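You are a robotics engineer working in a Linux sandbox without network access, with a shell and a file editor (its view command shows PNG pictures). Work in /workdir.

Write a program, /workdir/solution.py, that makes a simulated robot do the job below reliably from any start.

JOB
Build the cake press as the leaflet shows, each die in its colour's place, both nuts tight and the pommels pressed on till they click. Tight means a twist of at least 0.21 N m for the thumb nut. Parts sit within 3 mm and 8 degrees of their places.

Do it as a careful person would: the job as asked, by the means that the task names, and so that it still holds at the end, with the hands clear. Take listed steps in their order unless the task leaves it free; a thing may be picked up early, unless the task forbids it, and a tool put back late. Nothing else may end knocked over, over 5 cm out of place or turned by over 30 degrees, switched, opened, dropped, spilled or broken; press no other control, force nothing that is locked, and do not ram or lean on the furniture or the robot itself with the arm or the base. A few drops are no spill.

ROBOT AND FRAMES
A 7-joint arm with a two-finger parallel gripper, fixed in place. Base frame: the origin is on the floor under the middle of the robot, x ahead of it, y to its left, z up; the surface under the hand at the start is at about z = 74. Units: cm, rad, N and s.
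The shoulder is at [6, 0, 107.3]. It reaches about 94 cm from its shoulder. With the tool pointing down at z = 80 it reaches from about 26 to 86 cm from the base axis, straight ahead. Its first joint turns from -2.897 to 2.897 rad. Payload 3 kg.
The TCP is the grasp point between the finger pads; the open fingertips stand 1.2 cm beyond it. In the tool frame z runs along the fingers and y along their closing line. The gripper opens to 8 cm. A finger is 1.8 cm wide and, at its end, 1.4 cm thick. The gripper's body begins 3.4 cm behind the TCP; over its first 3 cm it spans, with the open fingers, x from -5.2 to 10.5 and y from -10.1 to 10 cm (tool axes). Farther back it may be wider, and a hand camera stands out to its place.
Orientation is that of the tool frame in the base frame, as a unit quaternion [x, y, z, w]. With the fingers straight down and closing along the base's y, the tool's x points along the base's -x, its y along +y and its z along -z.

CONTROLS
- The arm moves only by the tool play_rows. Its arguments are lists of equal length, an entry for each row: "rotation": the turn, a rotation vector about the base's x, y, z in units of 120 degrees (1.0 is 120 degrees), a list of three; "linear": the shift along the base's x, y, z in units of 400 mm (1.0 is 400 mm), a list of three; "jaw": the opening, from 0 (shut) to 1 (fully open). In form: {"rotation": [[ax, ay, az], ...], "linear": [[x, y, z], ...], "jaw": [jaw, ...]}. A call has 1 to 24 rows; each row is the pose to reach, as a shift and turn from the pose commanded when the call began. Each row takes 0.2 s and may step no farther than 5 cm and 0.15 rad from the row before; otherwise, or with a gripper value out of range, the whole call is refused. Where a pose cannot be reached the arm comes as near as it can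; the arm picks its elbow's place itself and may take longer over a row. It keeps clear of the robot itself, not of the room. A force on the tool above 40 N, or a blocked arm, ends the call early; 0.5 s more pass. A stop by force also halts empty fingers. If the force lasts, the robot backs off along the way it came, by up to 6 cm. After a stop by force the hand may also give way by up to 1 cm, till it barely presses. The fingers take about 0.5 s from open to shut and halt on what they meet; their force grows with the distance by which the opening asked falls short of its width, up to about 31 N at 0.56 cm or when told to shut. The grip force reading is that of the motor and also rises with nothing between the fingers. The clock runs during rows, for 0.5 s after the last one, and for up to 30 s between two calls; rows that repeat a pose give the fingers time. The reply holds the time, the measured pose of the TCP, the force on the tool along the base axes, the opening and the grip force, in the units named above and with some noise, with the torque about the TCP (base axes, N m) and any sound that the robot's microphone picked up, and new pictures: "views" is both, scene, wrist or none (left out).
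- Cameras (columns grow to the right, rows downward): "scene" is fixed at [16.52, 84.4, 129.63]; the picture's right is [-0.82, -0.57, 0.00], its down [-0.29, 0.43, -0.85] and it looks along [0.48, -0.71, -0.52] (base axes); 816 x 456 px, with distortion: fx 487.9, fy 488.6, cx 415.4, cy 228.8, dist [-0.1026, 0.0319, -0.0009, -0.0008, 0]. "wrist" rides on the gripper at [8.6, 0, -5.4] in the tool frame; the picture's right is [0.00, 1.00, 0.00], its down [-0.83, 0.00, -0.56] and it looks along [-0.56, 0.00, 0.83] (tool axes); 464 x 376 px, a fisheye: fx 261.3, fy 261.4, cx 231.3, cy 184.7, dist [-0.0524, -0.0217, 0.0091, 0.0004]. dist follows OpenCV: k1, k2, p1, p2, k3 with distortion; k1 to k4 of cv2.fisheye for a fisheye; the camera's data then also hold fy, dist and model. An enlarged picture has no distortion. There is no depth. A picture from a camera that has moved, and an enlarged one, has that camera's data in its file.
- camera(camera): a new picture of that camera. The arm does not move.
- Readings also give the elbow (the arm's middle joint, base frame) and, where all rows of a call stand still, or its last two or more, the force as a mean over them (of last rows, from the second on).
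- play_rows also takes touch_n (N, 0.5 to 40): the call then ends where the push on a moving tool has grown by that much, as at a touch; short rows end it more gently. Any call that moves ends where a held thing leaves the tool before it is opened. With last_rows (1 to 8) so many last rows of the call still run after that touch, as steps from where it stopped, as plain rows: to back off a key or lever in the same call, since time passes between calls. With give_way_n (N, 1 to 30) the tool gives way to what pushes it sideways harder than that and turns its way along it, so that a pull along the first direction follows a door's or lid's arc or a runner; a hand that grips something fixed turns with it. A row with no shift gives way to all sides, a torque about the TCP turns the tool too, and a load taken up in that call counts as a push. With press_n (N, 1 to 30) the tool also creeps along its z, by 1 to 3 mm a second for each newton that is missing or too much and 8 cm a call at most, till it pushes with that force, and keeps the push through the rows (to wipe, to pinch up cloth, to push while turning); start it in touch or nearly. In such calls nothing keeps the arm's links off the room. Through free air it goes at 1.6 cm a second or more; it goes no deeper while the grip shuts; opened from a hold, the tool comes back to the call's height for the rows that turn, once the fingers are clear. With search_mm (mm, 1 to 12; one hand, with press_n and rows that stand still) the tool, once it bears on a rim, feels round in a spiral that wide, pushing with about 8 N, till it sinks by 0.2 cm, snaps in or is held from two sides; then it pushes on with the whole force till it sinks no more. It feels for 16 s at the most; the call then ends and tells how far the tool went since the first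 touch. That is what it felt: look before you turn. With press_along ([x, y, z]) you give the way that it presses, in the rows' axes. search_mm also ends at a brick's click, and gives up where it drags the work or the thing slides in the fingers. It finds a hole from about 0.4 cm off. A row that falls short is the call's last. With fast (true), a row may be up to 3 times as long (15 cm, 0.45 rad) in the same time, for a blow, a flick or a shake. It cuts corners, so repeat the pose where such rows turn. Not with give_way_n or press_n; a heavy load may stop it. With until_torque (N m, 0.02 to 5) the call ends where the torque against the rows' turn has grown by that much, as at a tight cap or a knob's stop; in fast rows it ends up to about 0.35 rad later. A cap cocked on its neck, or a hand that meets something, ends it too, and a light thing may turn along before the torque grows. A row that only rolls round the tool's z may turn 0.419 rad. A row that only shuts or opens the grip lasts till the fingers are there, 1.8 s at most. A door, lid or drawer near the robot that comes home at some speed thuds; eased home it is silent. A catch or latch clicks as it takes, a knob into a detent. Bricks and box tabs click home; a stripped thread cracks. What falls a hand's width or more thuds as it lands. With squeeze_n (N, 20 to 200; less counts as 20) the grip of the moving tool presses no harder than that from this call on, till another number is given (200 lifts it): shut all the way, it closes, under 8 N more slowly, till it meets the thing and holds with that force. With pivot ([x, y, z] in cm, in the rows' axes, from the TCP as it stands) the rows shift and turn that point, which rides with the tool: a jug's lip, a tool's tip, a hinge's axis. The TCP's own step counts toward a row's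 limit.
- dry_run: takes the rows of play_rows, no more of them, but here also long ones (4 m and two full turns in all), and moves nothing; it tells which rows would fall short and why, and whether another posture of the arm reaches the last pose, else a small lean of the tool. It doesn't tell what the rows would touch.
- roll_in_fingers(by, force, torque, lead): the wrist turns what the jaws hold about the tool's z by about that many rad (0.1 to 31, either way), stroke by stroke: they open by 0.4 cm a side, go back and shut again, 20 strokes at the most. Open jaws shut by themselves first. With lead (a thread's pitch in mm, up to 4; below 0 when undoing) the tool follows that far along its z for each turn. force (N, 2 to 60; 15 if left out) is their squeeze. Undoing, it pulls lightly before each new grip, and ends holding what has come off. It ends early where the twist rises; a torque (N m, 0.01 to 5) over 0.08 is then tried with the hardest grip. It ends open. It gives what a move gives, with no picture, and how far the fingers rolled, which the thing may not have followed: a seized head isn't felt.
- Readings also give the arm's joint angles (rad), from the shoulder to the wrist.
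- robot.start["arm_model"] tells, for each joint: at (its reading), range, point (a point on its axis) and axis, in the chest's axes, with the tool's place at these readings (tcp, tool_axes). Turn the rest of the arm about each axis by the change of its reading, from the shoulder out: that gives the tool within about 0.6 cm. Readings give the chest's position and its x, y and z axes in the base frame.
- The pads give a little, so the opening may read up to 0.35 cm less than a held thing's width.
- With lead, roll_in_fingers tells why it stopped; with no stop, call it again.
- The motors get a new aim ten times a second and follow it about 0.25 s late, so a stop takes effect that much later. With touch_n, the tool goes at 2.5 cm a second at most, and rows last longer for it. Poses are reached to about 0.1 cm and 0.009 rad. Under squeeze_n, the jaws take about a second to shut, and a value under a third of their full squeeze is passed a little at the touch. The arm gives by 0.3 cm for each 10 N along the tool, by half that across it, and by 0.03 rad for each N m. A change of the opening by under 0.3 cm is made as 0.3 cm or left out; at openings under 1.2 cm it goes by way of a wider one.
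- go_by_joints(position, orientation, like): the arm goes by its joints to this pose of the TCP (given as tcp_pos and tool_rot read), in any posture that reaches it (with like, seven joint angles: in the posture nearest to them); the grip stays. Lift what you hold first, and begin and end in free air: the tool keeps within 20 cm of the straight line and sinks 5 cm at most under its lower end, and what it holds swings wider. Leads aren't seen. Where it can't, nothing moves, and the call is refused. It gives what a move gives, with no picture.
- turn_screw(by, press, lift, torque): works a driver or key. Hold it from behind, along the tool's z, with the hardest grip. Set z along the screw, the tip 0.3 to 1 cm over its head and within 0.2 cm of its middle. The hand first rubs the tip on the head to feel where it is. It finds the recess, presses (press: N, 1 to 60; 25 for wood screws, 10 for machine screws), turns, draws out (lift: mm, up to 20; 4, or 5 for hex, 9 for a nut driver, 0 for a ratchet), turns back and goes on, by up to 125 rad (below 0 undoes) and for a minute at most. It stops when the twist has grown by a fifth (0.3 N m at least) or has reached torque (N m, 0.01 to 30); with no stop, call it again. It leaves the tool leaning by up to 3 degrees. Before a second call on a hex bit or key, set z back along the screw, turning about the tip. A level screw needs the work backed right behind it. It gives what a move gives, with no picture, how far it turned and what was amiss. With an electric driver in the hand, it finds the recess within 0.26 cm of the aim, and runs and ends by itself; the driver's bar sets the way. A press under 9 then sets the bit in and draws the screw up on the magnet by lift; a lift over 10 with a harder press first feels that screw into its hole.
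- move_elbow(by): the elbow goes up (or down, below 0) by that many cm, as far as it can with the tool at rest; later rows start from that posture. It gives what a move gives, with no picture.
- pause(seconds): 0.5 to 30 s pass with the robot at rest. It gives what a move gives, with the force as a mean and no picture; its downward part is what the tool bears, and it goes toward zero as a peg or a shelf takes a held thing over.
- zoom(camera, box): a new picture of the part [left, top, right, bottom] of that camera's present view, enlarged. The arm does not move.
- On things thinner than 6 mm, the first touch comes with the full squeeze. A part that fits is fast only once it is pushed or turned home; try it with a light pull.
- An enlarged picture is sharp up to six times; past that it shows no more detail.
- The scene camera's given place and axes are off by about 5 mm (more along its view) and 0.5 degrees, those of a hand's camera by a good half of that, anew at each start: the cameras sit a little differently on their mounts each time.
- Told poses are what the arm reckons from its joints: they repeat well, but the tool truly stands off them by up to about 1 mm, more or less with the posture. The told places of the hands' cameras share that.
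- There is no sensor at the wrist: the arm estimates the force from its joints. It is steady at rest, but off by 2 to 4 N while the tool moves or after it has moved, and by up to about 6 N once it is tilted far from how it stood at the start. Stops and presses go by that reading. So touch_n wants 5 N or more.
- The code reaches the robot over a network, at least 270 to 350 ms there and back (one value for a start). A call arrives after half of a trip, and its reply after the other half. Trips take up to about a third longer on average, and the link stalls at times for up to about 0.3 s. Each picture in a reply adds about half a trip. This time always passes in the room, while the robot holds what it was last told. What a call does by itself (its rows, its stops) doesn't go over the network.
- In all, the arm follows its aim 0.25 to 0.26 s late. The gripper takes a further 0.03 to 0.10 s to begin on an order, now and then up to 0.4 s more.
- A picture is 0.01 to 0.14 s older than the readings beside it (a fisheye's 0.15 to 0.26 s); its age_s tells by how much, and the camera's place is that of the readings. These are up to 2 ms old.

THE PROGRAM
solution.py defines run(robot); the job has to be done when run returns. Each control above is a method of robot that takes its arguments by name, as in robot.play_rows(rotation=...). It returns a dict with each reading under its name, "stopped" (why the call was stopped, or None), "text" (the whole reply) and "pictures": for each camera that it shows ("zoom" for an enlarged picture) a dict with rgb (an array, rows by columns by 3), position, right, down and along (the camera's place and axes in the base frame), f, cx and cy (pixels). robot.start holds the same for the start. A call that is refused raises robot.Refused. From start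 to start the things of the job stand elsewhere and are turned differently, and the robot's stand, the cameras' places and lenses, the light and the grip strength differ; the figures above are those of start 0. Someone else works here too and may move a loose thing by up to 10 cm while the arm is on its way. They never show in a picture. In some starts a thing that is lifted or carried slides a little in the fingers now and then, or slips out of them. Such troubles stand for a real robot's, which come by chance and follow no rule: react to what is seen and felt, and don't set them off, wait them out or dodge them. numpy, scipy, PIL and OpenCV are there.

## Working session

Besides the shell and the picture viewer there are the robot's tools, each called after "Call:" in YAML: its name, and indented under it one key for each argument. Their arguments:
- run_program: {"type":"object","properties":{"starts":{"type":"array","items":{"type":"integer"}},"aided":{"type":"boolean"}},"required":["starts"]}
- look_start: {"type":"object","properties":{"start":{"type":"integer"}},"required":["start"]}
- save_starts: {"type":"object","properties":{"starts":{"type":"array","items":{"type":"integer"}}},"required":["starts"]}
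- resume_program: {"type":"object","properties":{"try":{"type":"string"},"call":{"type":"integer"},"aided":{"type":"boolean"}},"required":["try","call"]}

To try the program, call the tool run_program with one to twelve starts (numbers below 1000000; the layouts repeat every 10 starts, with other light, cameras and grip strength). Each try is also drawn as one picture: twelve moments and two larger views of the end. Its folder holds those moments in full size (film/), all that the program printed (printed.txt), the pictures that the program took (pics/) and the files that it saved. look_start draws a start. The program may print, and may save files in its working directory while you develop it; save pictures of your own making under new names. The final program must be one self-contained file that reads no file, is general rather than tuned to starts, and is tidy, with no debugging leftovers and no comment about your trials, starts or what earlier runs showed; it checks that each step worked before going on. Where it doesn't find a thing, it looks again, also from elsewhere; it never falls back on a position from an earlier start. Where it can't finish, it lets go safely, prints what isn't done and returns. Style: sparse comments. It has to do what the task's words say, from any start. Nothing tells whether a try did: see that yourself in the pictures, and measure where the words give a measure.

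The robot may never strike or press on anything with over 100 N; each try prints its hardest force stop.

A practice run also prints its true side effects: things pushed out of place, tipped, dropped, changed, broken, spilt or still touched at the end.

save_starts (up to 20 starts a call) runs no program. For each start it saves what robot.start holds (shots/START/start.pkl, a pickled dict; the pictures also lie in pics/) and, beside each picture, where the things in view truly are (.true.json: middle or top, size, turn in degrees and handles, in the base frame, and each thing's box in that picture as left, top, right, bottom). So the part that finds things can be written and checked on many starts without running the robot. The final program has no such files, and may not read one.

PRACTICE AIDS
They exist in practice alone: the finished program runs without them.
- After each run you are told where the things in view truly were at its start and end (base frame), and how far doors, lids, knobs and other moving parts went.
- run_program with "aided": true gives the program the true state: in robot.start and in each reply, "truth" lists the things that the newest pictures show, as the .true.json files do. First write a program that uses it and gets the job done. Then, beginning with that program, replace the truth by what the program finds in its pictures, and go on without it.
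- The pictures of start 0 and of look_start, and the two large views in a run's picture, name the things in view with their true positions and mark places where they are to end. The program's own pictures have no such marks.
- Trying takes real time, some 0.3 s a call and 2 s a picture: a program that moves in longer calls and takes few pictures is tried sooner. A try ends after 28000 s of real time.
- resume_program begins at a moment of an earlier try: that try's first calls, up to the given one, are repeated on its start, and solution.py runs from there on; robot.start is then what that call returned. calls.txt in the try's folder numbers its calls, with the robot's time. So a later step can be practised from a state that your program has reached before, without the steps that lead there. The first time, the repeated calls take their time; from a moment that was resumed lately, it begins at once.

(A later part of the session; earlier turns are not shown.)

Call:
run_program:
  starts: [50,51,52,53,54,55,56,57,58,59]

```text
start 50: the program ran to its end; ended at 1383 s after 537 calls; force stops 0; side effects: none; picture: runs/044_start50/film.png
truly, at the start (base frame, cm): press base middle [59.4, 6.4, 79.1], turned -95.0 degrees; bed plate middle [73.3, 0.0, 75.6], turned -87.0 degrees; guide bar middle [48.0, 5.4, 74.5], turned 83.0 degrees; yellow pattern die middle [39.5, 42.5, 74.8], turned 155.0 degrees; forming tube middle [52.6, 36.4, 75.7], turned -101.0 degrees; plunger middle [65.3, -23.6, 78.6], turned 165.0 degrees; guide bush middle [55.3, -27.7, 74.9], turned -119.0 degrees; red pattern die middle [79.7, 43.9, 74.8], turned 19.0 degrees; forming tube middle [63.1, 30.3, 75.7], turned 12.0 degrees; plunger middle [59.8, -15.5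, 78.6], turned 20.0 degrees; guide bush middle [80.3, -11.4, 74.9], turned -107.0 degrees; green pattern die middle [33.5, 16.7, 74.8], turned -57.0 degrees; forming tube middle [62.5, 39.7, 75.7], turned 26.0 degrees; plunger middle [48.2, -33.9, 78.6], turned 166.0 degrees; guide bush middle [50.7, -16.2, 74.9], turned -150.0 degrees; black pommel middle [76.6, -25.6, 75.4], turned -15.0 degrees
truly, at the end (base frame, cm): press base middle [59.4, 6.5, 79.1], turned -95.0 degrees; bed plate middle [59.3, 6.4, 76.0], turned -95.0 degrees; guide bar middle [59.4, 6.5, 82.3], turned 85.0 degrees; forming tube middle [60.0, 14.2, 77.3], turned 142.0 degrees; plunger middle [60.0, 14.2, 81.8], turned -157.0 degrees; guide bush middle [58.7, -1.3, 82.7], turned -75.0 degrees; forming tube middle [59.3, 6.4, 77.3], turned -9.0 degrees; plunger middle [59.3, 6.4, 81.9], turned 64.0 degrees; guide bush middle [60.1, 14.2, 82.7], turned -72.0 degrees; forming tube middle [58.6, -1.3, 77.3], turned 27.0 degrees; plunger middle [58.7, -1.3, 81.8], turned -152.0 degrees; guide bush middle [59.4, 6.5, 82.7], turned -121.0 degrees; black pommel middle [59.4, 6.5, 86.7], turned 14.0 degrees; black pommel middle [60.0, 14.2, 86.6], turned 152.0 degrees; black pommel middle [58.7, -1.3, 86.6], turned -173.0 degrees; thumb nut middle [58.2, -7.0, 83.6], turned -102.0 degrees
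The press is built.

start 51: the program ran to its end; ended at 1288 s after 500 calls; force stops 0; side effects: none; picture: runs/044_start51/film.png
truly, at the start (base frame, cm): press base middle [63.5, -7.5, 79.1], turned -89.0 degrees; bed plate middle [74.5, -5.5, 75.6], turned -86.0 degrees; guide bar middle [46.9, -5.1, 74.5], turned 71.0 degrees; yellow pattern die middle [76.9, 34.3, 74.8], turned 44.0 degrees; forming tube middle [71.8, 20.6, 75.7], turned -16.0 degrees; plunger middle [53.0, -26.2, 78.6], turned 8.0 degrees; guide bush middle [40.2, -23.6, 74.9], turned 70.0 degrees; red pattern die middle [35.0, 8.6, 74.8], turned 151.0 degrees; forming tube middle [83.1, 24.2, 75.7], turned -32.0 degrees; plunger middle [64.8, -36.8, 78.6], turned -84.0 degrees; guide bush middle [59.3, -39.0, 74.9], turned 175.0 degrees; green pattern die middle [47.5, 29.3, 74.8], turned 143.0 degrees; forming tube middle [56.2, 17.4, 75.7], turned 160.0 degrees; plunger middle [73.5, -26.5, 78.6], turned -158.0 degrees; guide bush middle [54.2, -49.3, 74.9], turned -26.0 degrees; black pommel middle [67.1, -30.2, 75.4], turned -97.0 degrees
truly, at the end (base frame, cm): press base middle [63.4, -7.5, 79.1], turned -89.0 degrees; bed plate middle [63.4, -7.5, 76.0], turned 91.0 degrees; guide bar middle [63.4, -7.5, 82.3], turned 91.0 degrees; forming tube middle [63.1, 0.2, 77.3], turned -100.0 degrees; plunger middle [63.3, -7.5, 81.8], turned 34.0 degrees; guide bush middle [63.4, -7.5, 82.7], turned 129.0 degrees; forming tube middle [63.6, -15.3, 77.3], turned 26.0 degrees; plunger middle [63.6, -15.3, 81.8], turned -56.0 degrees; guide bush middle [63.3, 0.3, 82.7], turned -131.0 degrees; forming tube middle [63.3, -7.5, 77.3], turned 135.0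 degrees; plunger middle [63.3, 0.3, 81.9], turned -131.0 degrees; guide bush middle [63.6, -15.3, 82.7], turned -16.0 degrees; black pommel middle [63.3, -7.5, 86.6], turned -65.0 degrees; black pommel middle [63.4, 0.3, 86.7], turned 146.0 degrees; black pommel middle [63.6, -15.3, 86.6], turned -7.0 degrees; thumb nut middle [63.8, -21.0, 83.6], turned 54.0 degrees
The press is built.

start 52: the program ran to its end; ended at 1366 s after 570 calls; force stops 0; side effects: none; picture: runs/044_start52/film.png
truly, at the start (base frame, cm): press base middle [62.3, 9.5, 79.1], turned -93.0 degrees; bed plate middle [75.8, 6.9, 75.6], turned -94.0 degrees; guide bar middle [42.9, 2.5, 74.5], turned -138.0 degrees; yellow pattern die middle [56.1, 30.7, 74.8], turned -41.0 degrees; forming tube middle [54.2, 39.5, 75.7], turned -90.0 degrees; plunger middle [61.4, -34.0, 78.6], turned 150.0 degrees; guide bush middle [70.1, -37.0, 74.9], turned 102.0 degrees; red pattern die middle [76.1, 47.3, 74.8], turned 78.0 degrees; forming tube middle [68.0, 32.8, 75.7], turned 164.0 degrees; plunger middle [53.8, -19.2, 78.6], turned 85.0 degrees; guide bush middle [63.4, -15.0, 74.9], turned -100.0 degrees; green pattern die middle [58.7, 49.5, 74.8], turned -158.0 degrees; forming tube middle [49.4, 22.9, 75.7], turned 179.0 degrees; plunger middle [77.0, -34.1, 78.6], turned 77.0 degrees; guide bush middle [42.0, -13.8, 74.9], turned 94.0 degrees; black pommel middle [38.1, -21.3, 75.4], turned -25.0 degrees
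truly, at the end (base frame, cm): press base middle [62.3, 9.5, 79.1], turned -93.0 degrees; bed plate middle [62.2, 9.5, 76.0], turned -93.0 degrees; guide bar middle [62.3, 9.5, 82.3], turned -93.0 degrees; forming tube middle [61.8, 1.7, 77.3], turned -94.0 degrees; plunger middle [62.6, 17.2, 81.9], turned -156.0 degrees; guide bush middle [61.8, 1.7, 82.7], turned -152.0 degrees; forming tube middle [62.6, 17.2, 77.3], turned 71.0 degrees; plunger middle [62.2, 9.4, 81.8], turned 118.0 degrees; guide bush middle [62.2, 9.5, 82.7], turned -41.0 degrees; forming tube middle [62.2, 9.4, 77.3], turned 162.0 degrees; plunger middle [61.8, 1.7, 81.8], turned 109.0 degrees; guide bush middle [62.6, 17.3, 82.7], turned 137.0 degrees; black pommel middle [61.8, 1.7, 86.6], turned 16.0 degrees; black pommel middle [62.6, 17.3, 86.7], turned 92.0 degrees; black pommel middle [62.3, 9.5, 86.7], turned 149.0 degrees; thumb nut middle [61.6, -4.0, 83.6], turned -68.0 degrees
Try 1: the part slipped out of the fingers.
The press is built.

start 53: the program ran to its end; ended at 1303 s after 524 calls; force stops 0; side effects: none; picture: runs/044_start53/film.png
truly, at the start (base frame, cm): press base middle [55.9, 7.7, 79.1], turned 13.0 degrees; bed plate middle [81.3, 5.5, 75.6], turned -96.0 degrees; guide bar middle [52.0, -21.5, 74.5], turned -174.0 degrees; yellow pattern die middle [62.8, 33.9, 74.8], turned -13.0 degrees; forming tube middle [62.5, 22.6, 75.7], turned 51.0 degrees; plunger middle [87.0, -16.9, 78.6], turned -44.0 degrees; guide bush middle [70.6, -5.4, 74.9], turned 130.0 degrees; red pattern die middle [77.7, 34.2, 74.8], turned 122.0 degrees; forming tube middle [51.1, 30.3, 75.7], turned -109.0 degrees; plunger middle [91.1,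 -25.8, 78.6], turned 8.0 degrees; guide bush middle [72.5, -24.5, 74.9], turned -38.0 degrees; green pattern die middle [70.7, 23.4, 74.8], turned 90.0 degrees; forming tube middle [70.8, 43.4, 75.7], turned -155.0 degrees; plunger middle [78.1, -17.4, 78.6], turned -108.0 degrees; guide bush middle [71.4, -40.8, 74.9], turned 127.0 degrees; black pommel middle [59.2, -11.3, 75.4], turned -13.0 degrees
truly, at the end (base frame, cm): press base middle [55.8, 7.8, 79.1], turned 13.0 degrees; bed plate middle [55.9, 7.8, 76.0], turned -167.0 degrees; guide bar middle [55.9, 7.8, 82.3], turned -167.0 degrees; forming tube middle [55.8, 7.7, 77.3], turned 39.0 degrees; plunger middle [48.2, 5.9, 81.8], turned -22.0 degrees; guide bush middle [55.9, 7.8, 82.7], turned 148.0 degrees; forming tube middle [48.2, 5.9, 77.3], turned -112.0 degrees; plunger middle [63.4, 9.6, 81.8], turned 6.0 degrees; guide bush middle [48.2, 6.0, 82.7], turned -10.0 degrees; forming tube middle [63.4, 9.6, 77.3], turned -151.0 degrees; plunger middle [55.9, 7.7, 81.8], turned -84.0 degrees; guide bush middle [63.4, 9.6, 82.7], turned -149.0 degrees; black pommel middle [55.9, 7.7, 86.7], turned 11.0 degrees; black pommel middle [63.4, 9.6, 86.6], turned -9.0 degrees; black pommel middle [48.2, 5.9, 86.6], turned -133.0 degrees; thumb nut middle [69.0, 10.9, 83.6], turned 137.0 degrees
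The press is built.

start 54: the program ran to its end; ended at 1634 s after 657 calls; force stops 0; side effects: none; picture: runs/044_start54/film.png
truly, at the start (base frame, cm): press base middle [67.8, 2.5, 79.1], turned -88.0 degrees; bed plate middle [81.1, 8.1, 75.6], turned -89.0 degrees; guide bar middle [48.0, 21.0, 74.5], turned -142.0 degrees; yellow pattern die middle [73.7, 30.7, 74.8], turned -90.0 degrees; forming tube middle [64.5, 40.5, 75.7], turned 56.0 degrees; plunger middle [71.4, -27.3, 78.6], turned -112.0 degrees; guide bush middle [71.0, -17.7, 74.9], turned 159.0 degrees; red pattern die middle [68.6, 47.5, 74.8], turned -89.0 degrees; forming tube middle [52.3, 39.2, 75.7], turned -7.0 degrees; plunger middle [61.5, -28.1, 78.6], turned -146.0 degrees; guide bush middle [59.7, -9.1, 74.9], turned -173.0 degrees; green pattern die middle [88.1, 32.4, 74.8], turned 72.0 degrees; forming tube middle [65.3, 24.0, 75.7], turned -80.0 degrees; plunger middle [60.1, -19.9, 78.6], turned 15.0 degrees; guide bush middle [77.4, -14.3, 74.9], turned -166.0 degrees; black pommel middle [84.4, -16.4, 75.4], turned 105.0 degrees
truly, at the end (base frame, cm): press base middle [67.7, 2.5, 79.1], turned -88.0 degrees; bed plate middle [67.7, 2.4, 76.0], turned 92.0 degrees; guide bar middle [67.8, 2.4, 82.3], turned -88.0 degrees; forming tube middle [67.4, 10.2, 77.3], turned -45.0 degrees; plunger middle [67.5, 10.2, 81.8], turned -72.0 degrees; guide bush middle [68.0, -5.4, 82.7], turned 131.0 degrees; forming tube middle [68.0, -5.4, 77.3], turned -6.0 degrees; plunger middle [68.0, -5.4, 81.8], turned -120.0 degrees; guide bush middle [67.8, 2.4, 82.7], turned -141.0 degrees; forming tube middle [67.6, 2.4, 77.3], turned -149.0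 degrees; plunger middle [67.7, 2.4, 81.8], turned 95.0 degrees; guide bush middle [67.5, 10.2, 82.7], turned -145.0 degrees; black pommel middle [67.8, 2.4, 86.7], turned 123.0 degrees; black pommel middle [67.5, 10.2, 86.6], turned 160.0 degrees; black pommel middle [68.0, -5.4, 86.6], turned 85.0 degrees; thumb nut middle [67.3, 16.0, 83.6], turned 139.0 degrees
Try 1: the part slipped out of the fingers.
Try 1: the part slipped out of the fingers.
Try 2: the part slipped out of the fingers.
Try 3: the part slipped out of the fingers.
The press is built.

start 55: the program ran to its end; ended at 1406 s after 558 calls; force stops 0; side effects: none; picture: runs/044_start55/film.png
truly, at the start (base frame, cm): press base middle [63.3, 3.6, 79.1], turned -91.0 degrees; bed plate middle [73.9, 5.8, 75.6], turned -91.0 degrees; guide bar middle [52.8, 6.1, 74.5], turned -86.0 degrees; yellow pattern die middle [72.0, 34.9, 74.8], turned 21.0 degrees; forming tube middle [44.7, 46.3, 75.7], turned -168.0 degrees; plunger middle [47.2, -37.3, 78.6], turned 90.0 degrees; guide bush middle [55.0, -21.7, 74.9], turned -98.0 degrees; red pattern die middle [52.3, 37.0, 74.8], turned -11.0 degrees; forming tube middle [59.0, 27.0, 75.7], turned 84.0 degrees; plunger middle [52.9, -14.5, 78.6], turned -171.0 degrees; guide bush middle [62.3, -20.4, 74.9], turned -127.0 degrees; green pattern die middle [67.8, 44.2, 74.8], turned -127.0 degrees; forming tube middle [73.5, 26.1, 75.7], turned 7.0 degrees; plunger middle [68.6, -19.4, 78.6], turned 94.0 degrees; guide bush middle [64.9, -43.6, 74.9], turned -86.0 degrees; black pommel middle [48.5, -31.0, 75.4], turned 66.0 degrees
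truly, at the end (base frame, cm): press base middle [63.1, 3.6, 79.1], turned -91.0 degrees; bed plate middle [63.1, 3.6, 76.0], turned -91.0 degrees; guide bar middle [63.1, 3.7, 82.3], turned -91.0 degrees; forming tube middle [63.0, -4.1, 77.3], turned 180.0 degrees; plunger middle [62.9, -4.2, 81.8], turned 130.0 degrees; guide bush middle [63.4, 11.4, 82.7], turned -52.0 degrees; forming tube middle [63.0, 3.6, 77.3], turned 54.0 degrees; plunger middle [63.1, 3.6, 81.9], turned -147.0 degrees; guide bush middle [63.2, 3.7, 82.7], turned -137.0 degrees; forming tube middle [63.3, 11.4, 77.3], turned -73.0 degrees; plunger middle [63.4, 11.4, 81.8], turned 124.0 degrees; guide bush middle [62.9, -4.2, 82.7], turned 40.0 degrees; black pommel middle [62.9, -4.2, 86.6], turned 109.0 degrees; black pommel middle [63.4, 11.4, 86.6], turned -32.0 degrees; black pommel middle [63.3, 3.7, 86.7], turned -59.0 degrees; thumb nut middle [63.4, 17.1, 83.6], turned 69.0 degrees
Try 1: the part slipped out of the fingers.
Try 1: the red die is no longer where it was seen.
Try 1: the part slipped out of the fingers.
The press is built.

start 56: the program ran to its end; ended at 1600 s after 660 calls; force stops 0; side effects: none; picture: runs/044_start56/film.png
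truly, at the start (base frame, cm): press base middle [40.9, -48.0, 79.1], turned -135.0 degrees; bed plate middle [48.2, -55.2, 75.6], turned -138.0 degrees; guide bar middle [33.0, -39.4, 74.5], turned -133.0 degrees; yellow pattern die middle [52.3, -26.9, 74.8], turned -169.0 degrees; forming tube middle [81.5, -43.7, 75.7], turned 123.0 degrees; plunger middle [27.3, -71.2, 78.6], turned -147.0 degrees; guide bush middle [16.2, -67.3, 74.9], turned -177.0 degrees; red pattern die middle [33.7, -26.5, 74.8], turned -122.0 degrees; forming tube middle [56.2, -15.4, 75.7], turned -168.0 degrees; plunger middle [16.4, -77.1, 78.6], turned -128.0 degrees; guide bush middle [12.8, -34.8, 74.9], turned -151.0 degrees; green pattern die middle [67.3, -38.0, 74.8], turned 83.0 degrees; forming tube middle [35.5, -16.1, 75.7], turned 150.0 degrees; plunger middle [22.6, -64.2, 78.6], turned -167.0 degrees; guide bush middle [11.1, -54.2, 74.9], turned 155.0 degrees; black pommel middle [30.8, -84.4, 75.4], turned 32.0 degrees
truly, at the end (base frame, cm): press base middle [40.9, -48.0, 79.1], turned -135.0 degrees; bed plate middle [40.9, -48.0, 76.0], turned 45.0 degrees; guide bar middle [40.9, -48.0, 82.3], turned 45.0 degrees; forming tube middle [35.4, -53.6, 77.3], turned 87.0 degrees; plunger middle [35.5, -53.5, 81.8], turned -127.0 degrees; guide bush middle [35.4, -53.6, 82.7], turned -103.0 degrees; forming tube middle [46.5, -42.5, 77.3], turned 90.0 degrees; plunger middle [46.5, -42.4, 81.8], turned -83.0 degrees; guide bush middle [46.5, -42.4, 82.7], turned -62.0 degrees; forming tube middle [40.9, -47.9, 77.3], turned 125.0 degrees; plunger middle [40.9, -47.9, 81.8], turned -140.0 degrees; guide bush middle [41.0, -48.0, 82.7], turned -138.0 degrees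; black pommel middle [41.0, -48.0, 86.7], turned 60.0 degrees; black pommel middle [35.5, -53.5, 86.6], turned 126.0 degrees; black pommel middle [46.6, -42.4, 86.7], turned -20.0 degrees; thumb nut middle [31.4, -57.5, 83.6], turned -122.0 degrees
Try 1: the part slipped out of the fingers.
The press is built.

start 57: the program ran to its end; ended at 1374 s after 546 calls; force stops 0; side effects: none; picture: runs/044_start57/film.png
truly, at the start (base frame, cm): press base middle [67.3, 9.4, 79.1], turned -88.0 degrees; bed plate middle [79.4, 17.4, 75.6], turned -96.0 degrees; guide bar middle [50.3, 7.7, 74.5], turned 121.0 degrees; yellow pattern die middle [51.9, 44.8, 74.8], turned -170.0 degrees; forming tube middle [48.5, 27.7, 75.7], turned -87.0 degrees; plunger middle [55.5, -14.2, 78.6], turned 4.0 degrees; guide bush middle [62.2, -11.9, 74.9], turned -176.0 degrees; red pattern die middle [78.4, 39.3, 74.8], turned -163.0 degrees; forming tube middle [41.5, 43.5, 75.7], turned 143.0 degrees; plunger middle [77.2, -10.8, 78.6], turned 44.0 degrees; guide bush middle [48.2, -21.7, 74.9], turned -54.0 degrees; green pattern die middle [59.9, 54.3, 74.8], turned 174.0 degrees; forming tube middle [69.6, 37.4, 75.7], turned 176.0 degrees; plunger middle [70.2, -20.8, 78.6], turned -102.0 degrees; guide bush middle [57.8, -24.2, 74.9], turned 68.0 degrees; black pommel middle [71.9, -28.5, 75.4], turned -39.0 degrees
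truly, at the end (base frame, cm): press base middle [67.3, 9.4, 79.1], turned -88.0 degrees; bed plate middle [67.3, 9.4, 76.0], turned -88.0 degrees; guide bar middle [67.3, 9.4, 82.3], turned -88.0 degrees; forming tube middle [67.2, 9.4, 77.3], turned -110.0 degrees; plunger middle [66.9, 17.2, 81.8], turned 37.0 degrees; guide bush middle [67.3, 9.4, 82.7], turned -153.0 degrees; forming tube middle [67.5, 1.6, 77.3], turned 136.0 degrees; plunger middle [67.3, 9.4, 81.8], turned 60.0 degrees; guide bush middle [67.6, 1.6, 82.7], turned -4.0 degrees; forming tube middle [67.0, 17.2, 77.3], turned 78.0 degrees; plunger middle [67.5, 1.6, 81.8], turned -81.0 degrees; guide bush middle [67.0, 17.2, 82.7], turned 117.0 degrees; black pommel middle [67.4, 9.5, 86.7], turned -7.0 degrees; black pommel middle [67.5, 1.6, 86.6], turned -47.0 degrees; black pommel middle [66.9, 17.2, 86.6], turned -124.0 degrees; thumb nut middle [66.9, 22.9, 83.6], turned 158.0 degrees
Try 1: the part slipped out of the fingers.
The press is built.

start 58: the program ran to its end; ended at 1452 s after 591 calls; force stops 0; side effects: none; picture: runs/044_start58/film.png
truly, at the start (base frame, cm): press base middle [62.7, 12.2, 79.1], turned -89.0 degrees; bed plate middle [77.5, 11.2, 75.6], turned -99.0 degrees; guide bar middle [53.5, 10.0, 74.5], turned -90.0 degrees; yellow pattern die middle [44.6, 0.2, 74.8], turned -146.0 degrees; forming tube middle [44.0, 49.3, 75.7], turned 75.0 degrees; plunger middle [74.0, -14.7, 78.6], turned 90.0 degrees; guide bush middle [80.2, -9.8, 74.9], turned 115.0 degrees; red pattern die middle [59.4, 52.6, 74.8], turned 127.0 degrees; forming tube middle [81.5, 37.4, 75.7], turned 29.0 degrees; plunger middle [46.4, -9.9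, 78.6], turned 70.0 degrees; guide bush middle [75.5, -32.2, 74.9], turned -138.0 degrees; green pattern die middle [43.2, 34.6, 74.8], turned 77.0 degrees; forming tube middle [67.4, 43.5, 75.7], turned 43.0 degrees; plunger middle [65.4, -17.6, 78.6], turned -111.0 degrees; guide bush middle [67.8, -27.1, 74.9], turned 142.0 degrees; black pommel middle [41.7, -19.8, 75.4], turned 156.0 degrees
truly, at the end (base frame, cm): press base middle [62.6, 12.2, 79.1], turned -89.0 degrees; bed plate middle [62.6, 12.3, 76.0], turned -89.0 degrees; guide bar middle [62.6, 12.3, 82.3], turned -89.0 degrees; forming tube middle [62.5, 20.1, 77.3], turned -43.0 degrees; plunger middle [62.5, 20.1, 81.8], turned 126.0 degrees; guide bush middle [62.6, 12.3, 82.7], turned 140.0 degrees; forming tube middle [62.7, 4.5, 77.3], turned 45.0 degrees; plunger middle [62.6, 12.3, 81.9], turned 95.0 degrees; guide bush middle [62.6, 4.5, 82.7], turned -97.0 degrees; forming tube middle [62.5, 12.3, 77.3], turned 24.0 degrees; plunger middle [62.6, 4.5, 81.8], turned -90.0 degrees; guide bush middle [62.5, 20.1, 82.7], turned -171.0 degrees; black pommel middle [62.7, 12.3, 86.7], turned -164.0 degrees; black pommel middle [62.6, 4.5, 86.6], turned -100.0 degrees; black pommel middle [62.5, 20.1, 86.6], turned 32.0 degrees; thumb nut middle [62.4, 25.7, 83.6], turned -112.0 degrees
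Try 1: the part slipped out of the fingers.
Try 1: the red die is no longer where it was seen.
The press is built.

start 59: the program ran to its end; ended at 1385 s after 562 calls; force stops 0; side effects: none; picture: runs/044_start59/film.png
truly, at the start (base frame, cm): press base middle [62.9, 5.0, 79.1], turned -90.0 degrees; bed plate middle [72.9, 5.6, 75.6], turned -88.0 degrees; guide bar middle [53.7, 3.3, 74.5], turned -87.0 degrees; yellow pattern die middle [45.7, 41.0, 74.8], turned -109.0 degrees; forming tube middle [61.6, 28.3, 75.7], turned -167.0 degrees; plunger middle [58.8, -19.7, 78.6], turned -87.0 degrees; guide bush middle [59.8, -28.0, 74.9], turned -10.0 degrees; red pattern die middle [74.1, 30.0, 74.8], turned 76.0 degrees; forming tube middle [43.6, 17.9, 75.7], turned 114.0 degrees; plunger middle [34.0, -28.9, 78.6], turned 2.0 degrees; guide bush middle [90.7, -26.3, 74.9], turned -25.0 degrees; green pattern die middle [80.3, 11.7, 74.8], turned -2.0 degrees; forming tube middle [58.2, 42.2, 75.7], turned -110.0 degrees; plunger middle [46.7, -25.3, 78.6], turned 159.0 degrees; guide bush middle [46.4, -35.8, 74.9], turned 105.0 degrees; black pommel middle [52.2, -42.6, 75.4], turned 84.0 degrees
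truly, at the end (base frame, cm): press base middle [62.9, 5.0, 79.1], turned -90.0 degrees; bed plate middle [62.8, 5.0, 76.0], turned -90.0 degrees; guide bar middle [63.0, 5.0, 82.3], turned -90.0 degrees; forming tube middle [62.8, 12.8, 77.3], turned 95.0 degrees; plunger middle [62.9, 5.1, 81.9], turned -68.0 degrees; guide bush middle [62.9, 12.8, 82.7], turned 44.0 degrees; forming tube middle [62.8, 5.0, 77.3], turned 93.0 degrees; plunger middle [62.8, -2.8, 81.8], turned 48.0 degrees; guide bush middle [63.0, 5.1, 82.7], turned 17.0 degrees; forming tube middle [62.9, -2.8, 77.3], turned -112.0 degrees; plunger middle [62.8, 12.8, 81.8], turned -157.0 degrees; guide bush middle [62.9, -2.8, 82.7], turned 166.0 degrees; black pommel middle [62.8, -2.8, 86.6], turned 174.0 degrees; black pommel middle [63.1, 5.1, 86.7], turned 100.0 degrees; black pommel middle [62.8, 12.8, 86.6], turned 119.0 degrees; thumb nut middle [62.9, 18.5, 83.6], turned 0.0 degrees
Try 1: the pommel is no longer where it was seen.
The press is built.
```

```bash
cd /workdir; md5sum solution.py /tmp/final_a.py; ls runs/044_start50 runs/044_start50/film; ls runs/044_start50/pics | wc -l; cat runs/044_start50/printed.txt; grep -c roll_in runs/044_start5*/calls.txt; grep roll_in runs/044_start50/calls.txt; ls runs/044_start50/pics | tail -5; cat runs/044_start50/pics/$(ls runs/044_start50/pics | grep json | tail -1) | head -c 900
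```

```text
316dd25b93cbc1b598b66ae56e48d1f4  solution.py
316dd25b93cbc1b598b66ae56e48d1f4  /tmp/final_a.py
runs/044_start50:
calls.txt
film
film.png
pics
printed.txt
solution.py

runs/044_start50/film:
00_0s.png
01_38s.png
02_85s.png
03_126s.png
04_181s.png
05_288s.png
06_396s.png
07_618s.png
08_723s.png
09_937s.png
10_1230s.png
11_1383s.png
322
The press is built.
runs/044_start50/calls.txt:6
runs/044_start51/calls.txt:6
runs/044_start52/calls.txt:6
runs/044_start53/calls.txt:6
runs/044_start54/calls.txt:6
runs/044_start55/calls.txt:6
runs/044_start56/calls.txt:6
runs/044_start57/calls.txt:6
runs/044_start58/calls.txt:6
runs/044_start59/calls.txt:6
410 869.6 s roll_in_fingers
415 936.5 s roll_in_fingers
420 986.6 s roll_in_fingers
446 1098.5 s roll_in_fingers
451 1166.5 s roll_in_fingers
456 1215.6 s roll_in_fingers
584_zoom.png
586_zoom.json
586_zoom.png
595_zoom.json
595_zoom.png
{"position": [50.92, -4.49, 95.41], "right": [-0.3742, 0.9273, 0.0036], "down": [0.7692, 0.3083, 0.5598], "along": [0.518, 0.2123, -0.8286], "f": 1012.4, "cx": 253.6, "cy": -23.6, "age_s": 0.237}
```

View /workdir/runs/044_start54/film.png

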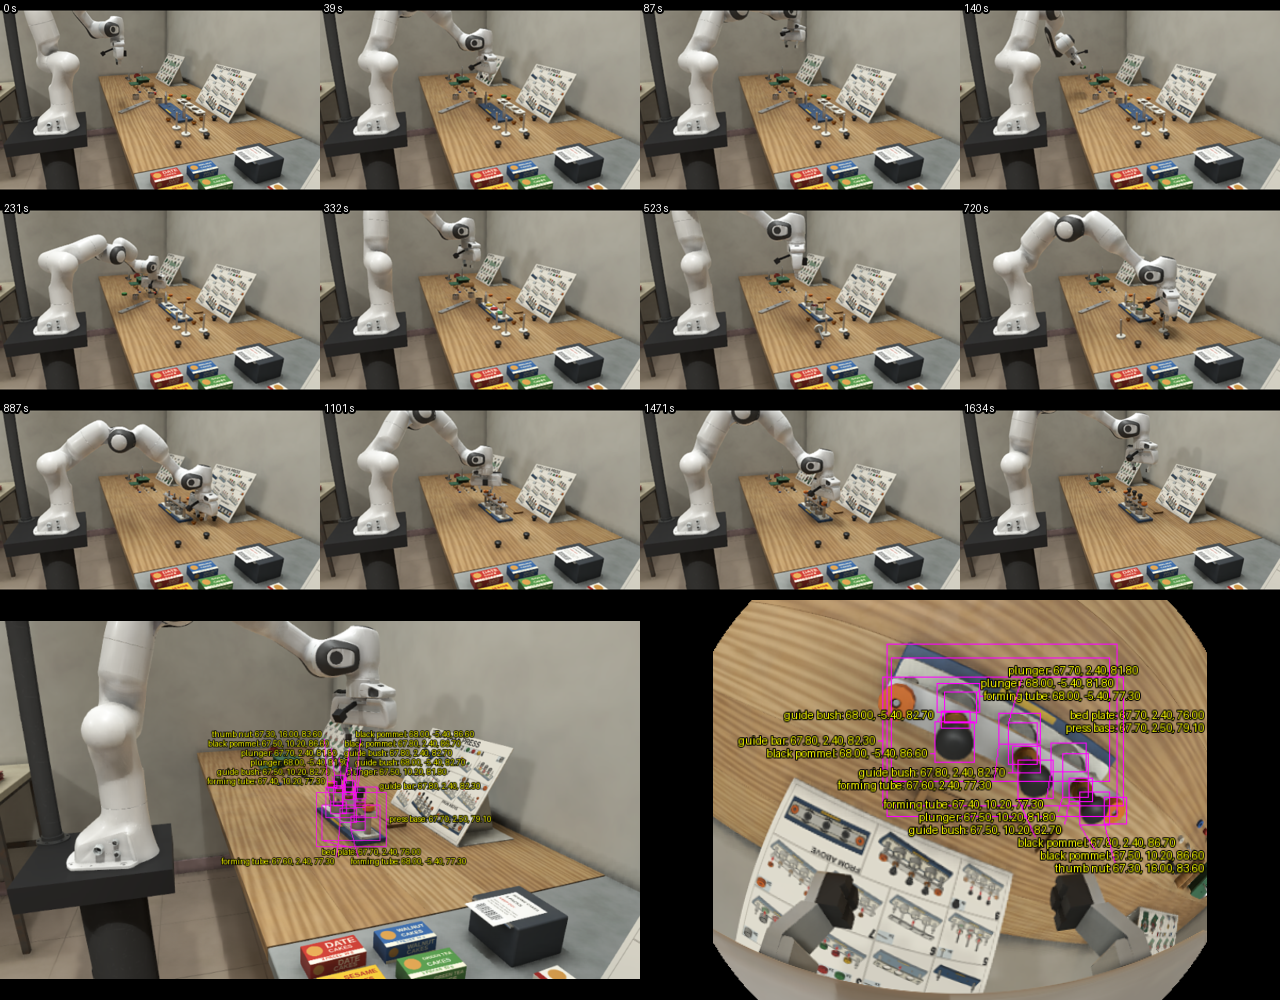

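```bash
cd /workdir && md5sum solution.py /tmp/final_a.py && wc -l solution.py && ls runs | tail -12 && ls runs/044_start50 runs/044_start50/film && ls runs/044_start50/pics | wc -l && cat runs/044_start50/printed.txt | head -60
```

```text
316dd25b93cbc1b598b66ae56e48d1f4  solution.py
316dd25b93cbc1b598b66ae56e48d1f4  /tmp/final_a.py
1928 solution.py
043_start47
043_start48
044_start50
044_start51
044_start52
044_start53
044_start54
044_start55
044_start56
044_start57
044_start58
044_start59
runs/044_start50:
calls.txt
film
film.png
pics
printed.txt
solution.py

runs/044_start50/film:
00_0s.png
01_38s.png
02_85s.png
03_126s.png
04_181s.png
05_288s.png
06_396s.png
07_618s.png
08_723s.png
09_937s.png
10_1230s.png
11_1383s.png
322
The press is built.
```

```bash
cd /workdir && cat solution.py | sed -n 1,400p
```

```text
"""Builds the three-cake press with one arm and its wrist camera. Units: cm, rad, N."""
import itertools
from contextlib import contextmanager, suppress
from dataclasses import dataclass, field

import cv2
import numpy as np
from scipy import ndimage
from scipy.optimize import least_squares
from scipy.spatial import cKDTree
from scipy.spatial.transform import Rotation

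X, Y, Z = np.eye(3)
DOWN = np.diag([-1.0, 1.0, -1.0])


class Trouble(Exception):
    """A step did not work."""


class Stopped(Trouble):
    """The arm did not get where it was sent."""


class Refused(Trouble):
    """The robot did not take a call."""


def turn(vector):
    return Rotation.from_rotvec(vector).as_matrix()


def turn_of(matrix):
    return Rotation.from_matrix(matrix).as_rotvec()


def unit(v):
    return v / np.maximum(np.linalg.norm(v, axis=-1, keepdims=True), 1e-9)


def heading(angle):
    return np.stack([np.cos(angle), np.sin(angle), np.zeros_like(angle)], -1)


def wrap(angle, span=2 * np.pi):
    return (angle + span / 2) % span - span / 2


def apart(a, b):
    return float(np.hypot(a[0] - b[0], a[1] - b[1]))


def level(p, z):
    return np.array([p[0], p[1], z], float)


def swing(a, b):
    """The shortest turn that takes direction a to direction b."""
    axis = np.cross(a, b)
    return unit(axis) * np.arctan2(np.linalg.norm(axis), a @ b)


def ball(centre, radius):
    return centre + radius * np.vstack([np.eye(3), -np.eye(3)])


def corners(boxes):
    return np.array([corner for box in boxes for corner in itertools.product(*np.transpose(box))])


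def grid(*axes):
    """All sums of steps along the given (direction, reach, step) axes."""
    lines = [np.outer(np.arange(-round(reach / step), round(reach / step) + 1) * step, way)
             for way, reach, step in axes]
    points = np.zeros((1, 3))
    for line in lines:
        points = (points[:, None] + line).reshape(-1, 3)
    return points


@dataclass
class Pose:
    p: np.ndarray
    R: np.ndarray = field(default_factory=lambda: np.eye(3))

    def __matmul__(self, other):
        return Pose(self.p + self.R @ other.p, self.R @ other.R)

    def inverse(self):
        return Pose(-self.R.T @ self.p, self.R.T)

    def out(self, points):
        return np.asarray(points, float) @ self.R.T + self.p

    def into(self, points):
        return (np.asarray(points, float) - self.p) @ self.R

    def moved(self, shift, spin=(0, 0, 0)):
        return Pose(self.p + shift, turn(spin) @ self.R)

    def spun(self, reach, step, axis=Z):
        return [self.moved(0, spin) for spin in grid((axis, reach, step))]

    def gap(self, other):
        return float(np.linalg.norm(other.p - self.p)), float(np.linalg.norm(turn_of(other.R @ self.R.T)))

    def toward(self, other, share):
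        return self.moved(share * (other.p - self.p), share * turn_of(other.R @ self.R.T))

    @property
    def tilt(self):
        return float(np.arccos(np.clip(self.R[2, 2], -1, 1)))

    @property
    def yaw(self):
        return float(np.arctan2(self.R[1, 0], self.R[0, 0]))


# Shapes. edges(eye) gives the edge points seen from there, each with the direction across its edge.

def across(points, tangents, eye):
    return unit(np.cross(tangents, points - eye))


def circle(radius, centre, count):
    angles = (np.arange(count) + 0.5) * 2 * np.pi / count
    return radius * heading(angles) + centre, heading(angles + np.pi / 2)


class Turned:
    """A solid of revolution, given by its half section as (radius, height) corners.
    From over it, only what lies above the given height shows; rough is how far the real thing is from round."""
    CELL = 0.01

    def __init__(self, *section, above=-1.0, rough=0.0):
        self.section = np.array(section, float)
        self.radius, self.height = self.section.max(0)
        self.above, self.rough = above, rough
        solid = np.zeros((int(self.height / self.CELL) + 9, int(self.radius / self.CELL) + 9), np.uint8)
        cv2.fillPoly(solid, [np.round(self.section / self.CELL).astype(np.int32) + [0, 4]], 1)
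        self.solid = cv2.erode(solid, np.ones((3, 3), np.uint8)) > 0

    def rings(self):
        corners = self.section[np.linalg.norm(self.section - np.roll(self.section, 1, 0), axis=1) > 0.3]
        middles = (self.section + np.roll(self.section, 1, 0))[np.abs(np.diff(self.section[:, 1], prepend=0)) > 3] / 2
        return np.vstack([circle(r, h * Z, int(1 + 7 * r))[0] for r, h in (*corners, *middles)])

    def edges(self, eye):
        points, normals = [], []
        sides = np.roll(self.section, -1, 0) - self.section
        ways = unit(sides)
        distance, bearing = np.hypot(eye[0], eye[1]) + 1e-6, np.arctan2(eye[1], eye[0])
        for i, (r, h) in enumerate(self.section):
            if r > 0 and ways[i] @ ways[i - 1] < 0.93:
                p, t = circle(r, h * Z, int(30 + 25 * r))
                points.append(p)
                normals.append(across(p, t, eye))
            nr, nz = ways[i, 1], -ways[i, 0]
            length = np.linalg.norm(sides[i])
            if nr > 0.05 and length > 0.2:
                count = int(3 + 4 * length)
                rs, hs = (self.section[i] + np.outer((np.arange(count) + 0.5) / count, sides[i])).T
                cosine = (rs * nr + (hs - eye[2]) * nz) / (distance * nr)
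                ok = np.abs(cosine) < 1
                for sign in (1, -1):
                    out = heading(bearing + sign * np.arccos(cosine[ok]))
                    points.append(out * rs[ok, None] + np.outer(hs[ok], Z))
                    normals.append(out * nr + nz * Z)
        points, normals = np.vstack(points), np.vstack(normals)
        rays = points[:, None] + unit(eye - points)[:, None] * np.geomspace(0.03, 11, 90)[:, None]
        rows = np.clip(rays[..., 2] / self.CELL + 4.5, 0, self.solid.shape[0] - 1).astype(int)
        cols = np.clip(np.hypot(rays[..., 0], rays[..., 1]) / self.CELL + 0.5, 0, self.solid.shape[1] - 1)
        seen = ~self.solid[rows, cols.astype(int)].any(1) & ((points[:, 2] > self.above) | (eye[2] < 0.4 * distance))
        return points[seen], normals[seen]


class Drawn:
    """Level rectangles (x, y, z, length, width) and circles (x, y, z, radius)."""
    rough = 0.0

    def __init__(self, rectangles=(), circles=()):
        parts = [circle(r, np.array([x, y, z]), int(24 + 18 * r)) for x, y, z, r in circles]
        for x, y, z, length, width in rectangles:
            for sign in (1, -1):
                for along, other, a, b in ((X, Y, length, width), (Y, X, width, length)):
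                    steps = np.linspace(-1, 1, int(8 + 1.5 * a)) * max(a / 2 - 0.8, 0.3 * a)
                    parts.append((np.outer(steps, along) + sign * b / 2 * other + [x, y, z],
                                  np.tile(along, (len(steps), 1))))
        self.points, self.tangents = (np.vstack(p) for p in zip(*parts))

    def edges(self, eye):
        return self.points, across(self.points, self.tangents, eye)


class Group:
    rough = 0.0

    def __init__(self, *members):
        self.members = [(shape, np.array(at, float)) for shape, at in members]

    def edges(self, eye):
        found = [(shape.edges(eye - at), at) for shape, at in self.members]
        return np.vstack([e[0] + at for e, at in found]), np.vstack([e[1] for e, _ in found])


# The press. Heights count from each part's underside; the base's frame lies in the middle of its top,
# with x along it and the yellow stripe toward -y.

PITCH, SPAN = 7.8, 13.5
BASE_THICK, SHOULDER, STUD_TOP = 1.6, 6.2, 8.6
CARD_WIDTH, CARD_HEIGHT, CARD_SLOPE = 42.0, 29.7, np.radians(62.5)

PEG = Turned((0, 0), (0.5, 0), (0.5, 0.45), (0.35, 0.6), (0, 0.6), above=0.1)
POST = Turned((0, 0), (0.9, 0), (0.9, SHOULDER - 0.15), (0.75, SHOULDER), (0.4, SHOULDER),
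              (0.4, STUD_TOP - 0.2), (0.3, STUD_TOP), (0, STUD_TOP), above=4.5)
STRIPE = Drawn([(0, -3.8, 0, 8, 1)])
PEGS = Group(*((PEG, k * PITCH * X) for k in (-1, 0, 1)))
POSTS = Group((POST, -SPAN * X), (POST, SPAN * X))
BASE = Group((STRIPE, 0 * X), (PEGS, 0 * X), (POSTS, 0 * X))
BASE_RIM = Group((STRIPE, 0 * X), (Drawn([(0, 0, 0, 32, 9)]), 0 * X))


def drilled(length, width, thick, big, small):
    holes = [(k * PITCH, 0, thick, big) for k in (-1, 0, 1)] + [(k * SPAN, 0, thick, small) for k in (-1, 1)]
    return Drawn([(0, 0, thick, length - 0.06, width - 0.06)], holes)


DIE = Turned((0, 0.7), (0.55, 0.7), (0.55, 0.15), (0.7, 0), (2.13, 0), (2.2, 0.07), (2.2, 1.5), (2.1, 1.6), (0, 1.6),
             above=0.02)
TUBE = Turned((2.26, 0.05), (2.46, 0.05), (2.46, 3.38), (2.26, 3.38))
PLUNGER = Turned((0, 0), (2.05, 0), (2.2, 0.15), (2.2, 0.91), (0.5, 0.91), (0.5, 9.05), (0.35, 9.2), (0, 9.2))
BUSH = Turned((0.55, 0), (0.7, 0), (0.795, 0.1), (0.795, 1.04), (1.3, 1.04), (1.3, 1.86), (1.26, 1.9),
              (0.61, 1.9), (0.55, 1.84))
NUT = Turned((0.45, 0), (0.9, 0), (0.9, 0.6), (1.615, 0.6), (1.615, 1.66), (0.45, 1.66), above=0.3, rough=0.03)
POMMEL = Turned((0, 1.2), (0.55, 1.2), (0.55, 0), (0.98, 0), (0.98, 1.24), (1.5, 1.59), (1.5, 2.39), (1.15, 2.68),
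                (0.6, 2.9), (0, 2.97))

# What shows of a seat from above.
DIE_TOP, TUBE_TOP = Turned(*DIE.section, above=1.0), Turned(*TUBE.section, above=3.0)
STEM_TOP, STUD = Turned(*PLUNGER.section, above=8.0), Turned(*POST.section, above=7.4)
FLANGE = Turned(*BUSH.section, above=1.1)


@dataclass(eq=False)
class Kind:
    name: str
    count: int
    shape: object
    width: float
    height: float
    tips: float           # height of the fingertips in the grasp
    face: tuple           # radius and height of the circle that shows best from above
    tint: tuple           # ranges of log red/green, green/blue and brightness against the wood
    rests: tuple = (0,)   # the tilts, in degrees, at which it can lie on the table
    waist: float = 0.0    # where along its axis it is taken when it has fallen over
    length: float = 0.0
    lead: float = 0.0     # how far along its axis its middle lies from its bulk

    @property
    def size(self):
        return max(self.shape.radius, self.height / 2)

    def resting(self, place, R):
        """Its pose when, turned by R, it lies with its middle over a place."""
        section = np.array([(self.length / 2, 0)]) if self.length else self.shape.section
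        lift = (section @ [np.hypot(*R[:2, 2]), -R[2, 2]]).max()
        return Pose(level(place - self.height / 2 * R[:, 2], place[2] + lift), R)

    def postures(self, place, tilt, fineness):
        """Its poses at a tilt, turned all round, with its bulk over a place."""
        spins = np.linspace(0, 2 * np.pi, int((fineness * self.size + 8) * np.sin(tilt)) + 1, endpoint=False)
        turns = [turn(spin * Z) @ turn(tilt * Y) for spin in spins]
        return [self.resting(place + self.lead * level(R[:, 2], 0), R) for R in turns]


def die(colour, tint):
    return Kind(f'{colour} die', 1, DIE, 4.4, 1.6, 0.88, (2.2, 1.55), tint, (0, 90, 180), 1.6)


ANY = (-9, 9)
PALE = ((-0.38, -0.05), (-0.48, -0.1), (-0.25, 9))
YELLOW = die('yellow', ((-0.3, 0.2), (0.17, 9), ANY))
RED = die('red', ((0.2, 9), (-9, 0.1), ANY))
GREEN = die('green', ((-9, -0.38), (-0.2, 9), ANY))
TUBES = Kind('tube', 3, TUBE, 4.92, 3.4, 1.8, (2.36, 3.4), ((-0.2, 0.2), (-0.25, 0.17), (-9, 0.3)), (0, 90), 2.6)
PLUNGERS = Kind('plunger', 3, PLUNGER, 1.0, 9.2, 6.8, (2.2, 0.9), PALE, (0, 102), 7.0, lead=2.4)
BUSHES = Kind('bush', 3, BUSH, 2.6, 1.9, 1.15, (1.3, 1.9), ((-0.25, 0.45), (-0.25, 9), ANY), (0, 63, 90, 180), 1.75)
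NUTS = Kind('thumb nut', 2, NUT, 3.2, 1.66, 0.35, (1.6, 1.66), ((0.1, 9), (-0.25, 9), ANY), (0, 40, 90, 180), 1.65)
POMMELS = Kind('pommel', 3, POMMEL, 3.0, 2.9, 1.1, (1.5, 2.3), ((-0.4, 0.02), (-0.55, -0.05), (-9, -0.1)),
               (0, 72, 90, 135, 180), 2.0)
ROUND = (YELLOW, RED, GREEN, TUBES, PLUNGERS, BUSHES, NUTS, POMMELS)
PLATE = Kind('bed plate', 1, drilled(31, 5.8, 0.8, 2.51, 0.98), 5.8, 0.8, 0.1, (2.5, 2.0), PALE, length=31)
BAR = Kind('guide bar', 1, drilled(30, 3.6, 1.0, 0.87, 0.48), 3.6, 1.0, 0.25, (0.85, 1.0), PALE, length=30)
STAND = Kind('base', 1, BASE, 9.0, 0, 0, (0, BASE_THICK), ((-9, -0.25), (-9, -0.36), ANY), length=32)
REST = Kind('rest under the plate', 1, None, 6.8, 1.2, 0, (), (), length=24)


# Pictures and the fitting of shapes to them.

class View:
    """An enlarged (pinhole) picture; hidden(points) tells what the hand covers."""
    MIX = np.array([[0.3, 0.5, 0.2], [1.2, -1.2, 0], [0.45, 0.45, -0.9]], np.float32)

    def __init__(self, picture, pose, hidden=None):
        self.rgb = np.asarray(picture['rgb'], np.float32)
        self.pose, self.f = pose, picture['f']
        self.centre = np.array([picture['cx'], picture['cy']]) - 0.5
        self.size = np.array(self.rgb.shape[1::-1])
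        self.hidden = hidden or (lambda points: np.zeros(len(points), bool))
        self.sharp = cv2.GaussianBlur(self.rgb, (0, 0), 0.9) @ self.MIX.T
        self.blurred = {}

    def project(self, points):
        c = self.pose.into(points)
        return c[..., :2] / np.maximum(c[..., 2:], 1e-3) * self.f + self.centre

    def shows(self, points, margin=4):
        uv = self.project(points)
        return ((uv > margin) & (uv < self.size - 1 - margin)).all(-1)

    def sample(self, image, points):
        uv = self.project(points).astype(np.float32)
        return cv2.remap(image, uv[..., 0], uv[..., 1], cv2.INTER_LINEAR, borderMode=cv2.BORDER_REPLICATE)

    def pixel(self, point):
        return float(self.pose.into(point)[..., 2].mean() / self.f)

    def cover(self, outline):
        """From now on, what lies behind this outline counts as hidden."""
        hull, hidden = cv2.convexHull(self.project(outline).astype(np.int32)), self.hidden
        mask = cv2.fillConvexPoly(np.zeros(self.rgb.shape[:2], np.uint8), hull, 1)
        cv2.polylines(mask, [hull], True, 1, int(0.25 / self.pixel(outline)) + 1)
        self.hidden = lambda points: hidden(points) | (self.sample(mask, points[None])[0] > 0)

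    def edges(self, shape, pose):
        points, normals = shape.edges(pose.into(self.pose.p))
        points, normals = pose.out(points), normals @ pose.R.T
        seen = self.shows(points) & ~self.hidden(points)
        return points[seen], normals[seen]

    def slopes(self, blur):
        if blur not in self.blurred:
            soft = cv2.GaussianBlur(self.sharp, (0, 0), blur)
            self.blurred[blur] = [g * (blur + 1) / (soft[..., :1] + 20) for g in np.gradient(soft, axis=(0, 1))]
        return self.blurred[blur]

    def match(self, shape, pose, shifts, step):
        """How well the shape's edges lie on the picture's, for each shift."""
        points, normals = self.edges(shape, pose)
        if len(points) < 12:
            return np.zeros(len(shifts))
        thin = 1 + len(points) // 260
        points, normals = points[::thin], normals[::thin]
        blur = max(round(0.55 * step / self.pixel(points), 1), 0.8)
        places = points + shifts[:, None]
        gy, gx = (self.sample(slope, places) for slope in self.slopes(blur))
        nx, ny = unit(normals @ self.pose.R[:, :2]).T[..., None]
        force = np.linalg.norm(gx * nx + gy * ny, axis=2) - np.linalg.norm(gx * ny - gy * nx, axis=2)
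        force = np.maximum(force, 0) * self.shows(places, 0)
        return (force / (force + 0.07)).mean(1)

    def offsets(self, points, normals, reach):
        """Distance to the picture's edge along each normal, and that edge's weight."""
        pixel = self.pixel(points)
        steps = np.arange(-2 * reach - 3, 2 * reach + 4) / 2
        tangents = unit(np.cross(normals, points - self.pose.p))
        line = points[:, None] + normals[:, None] * (steps * pixel)[:, None]
        values = sum(self.sample(self.sharp, line + tangents[:, None] * k * pixel) for k in (-1.5, 0, 1.5)) / 3
        slope = np.linalg.norm(values[:, 2:] - values[:, :-2], axis=2) / (values[..., 0].mean(1, keepdims=True) + 20)
        before, here, after = slope[:, :-2], slope[:, 1:-1], slope[:, 2:]
        steps = steps[2:-2]
        peaks = np.where((here >= before) & (here > after), here, 0)
        pick = np.arange(len(points)), np.argmax(peaks * np.exp(-0.5 * (steps / (0.7 * reach)) ** 2), 1)
        bend = np.minimum(before[pick] - 2 * here[pick] + after[pick], -1e-9)
        fine = np.clip(0.5 * (before[pick] - after[pick]) / bend, -1, 1)
        force = np.maximum(peaks[pick] - 0.008, 0)
        return (steps[pick[1]] + fine / 2) * pixel, force / (force + 0.03)


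def robust(rows, offsets, weights, prior, drift, tolerance):
    """Least squares that drops outliers; prior holds each unknown's spread about -drift."""
    step = np.zeros(rows.shape[1])
    for limit in (3, 2, 1.4, 1, 1):
        miss = (offsets - rows @ step) / (limit * tolerance)
        w = weights * np.maximum(1 - miss ** 2, 0) ** 2 / tolerance ** 2
        step = np.linalg.solve(rows.T * w @ rows + np.diag(prior ** -2.0),
                               rows.T @ (w * offsets) - drift / prior ** 2)
    return step


LOOSE = (1, 1, 1, 0.15, 0.15, 0.2)


def fit(views, shape, pose, spread, frame=np.eye(3), reaches=(5, 4, 3, 2, 2)):
    """Refines a pose. spread: how far it may shift and turn along the frame's axes.
    Returns the pose and the share of the shape's edges that the pictures bear out."""
    prior, drift, support = np.maximum(np.array(spread, float), 1e-5), np.zeros(6), 0.0
    for reach in reaches:
        found = []
        for view in views:
```

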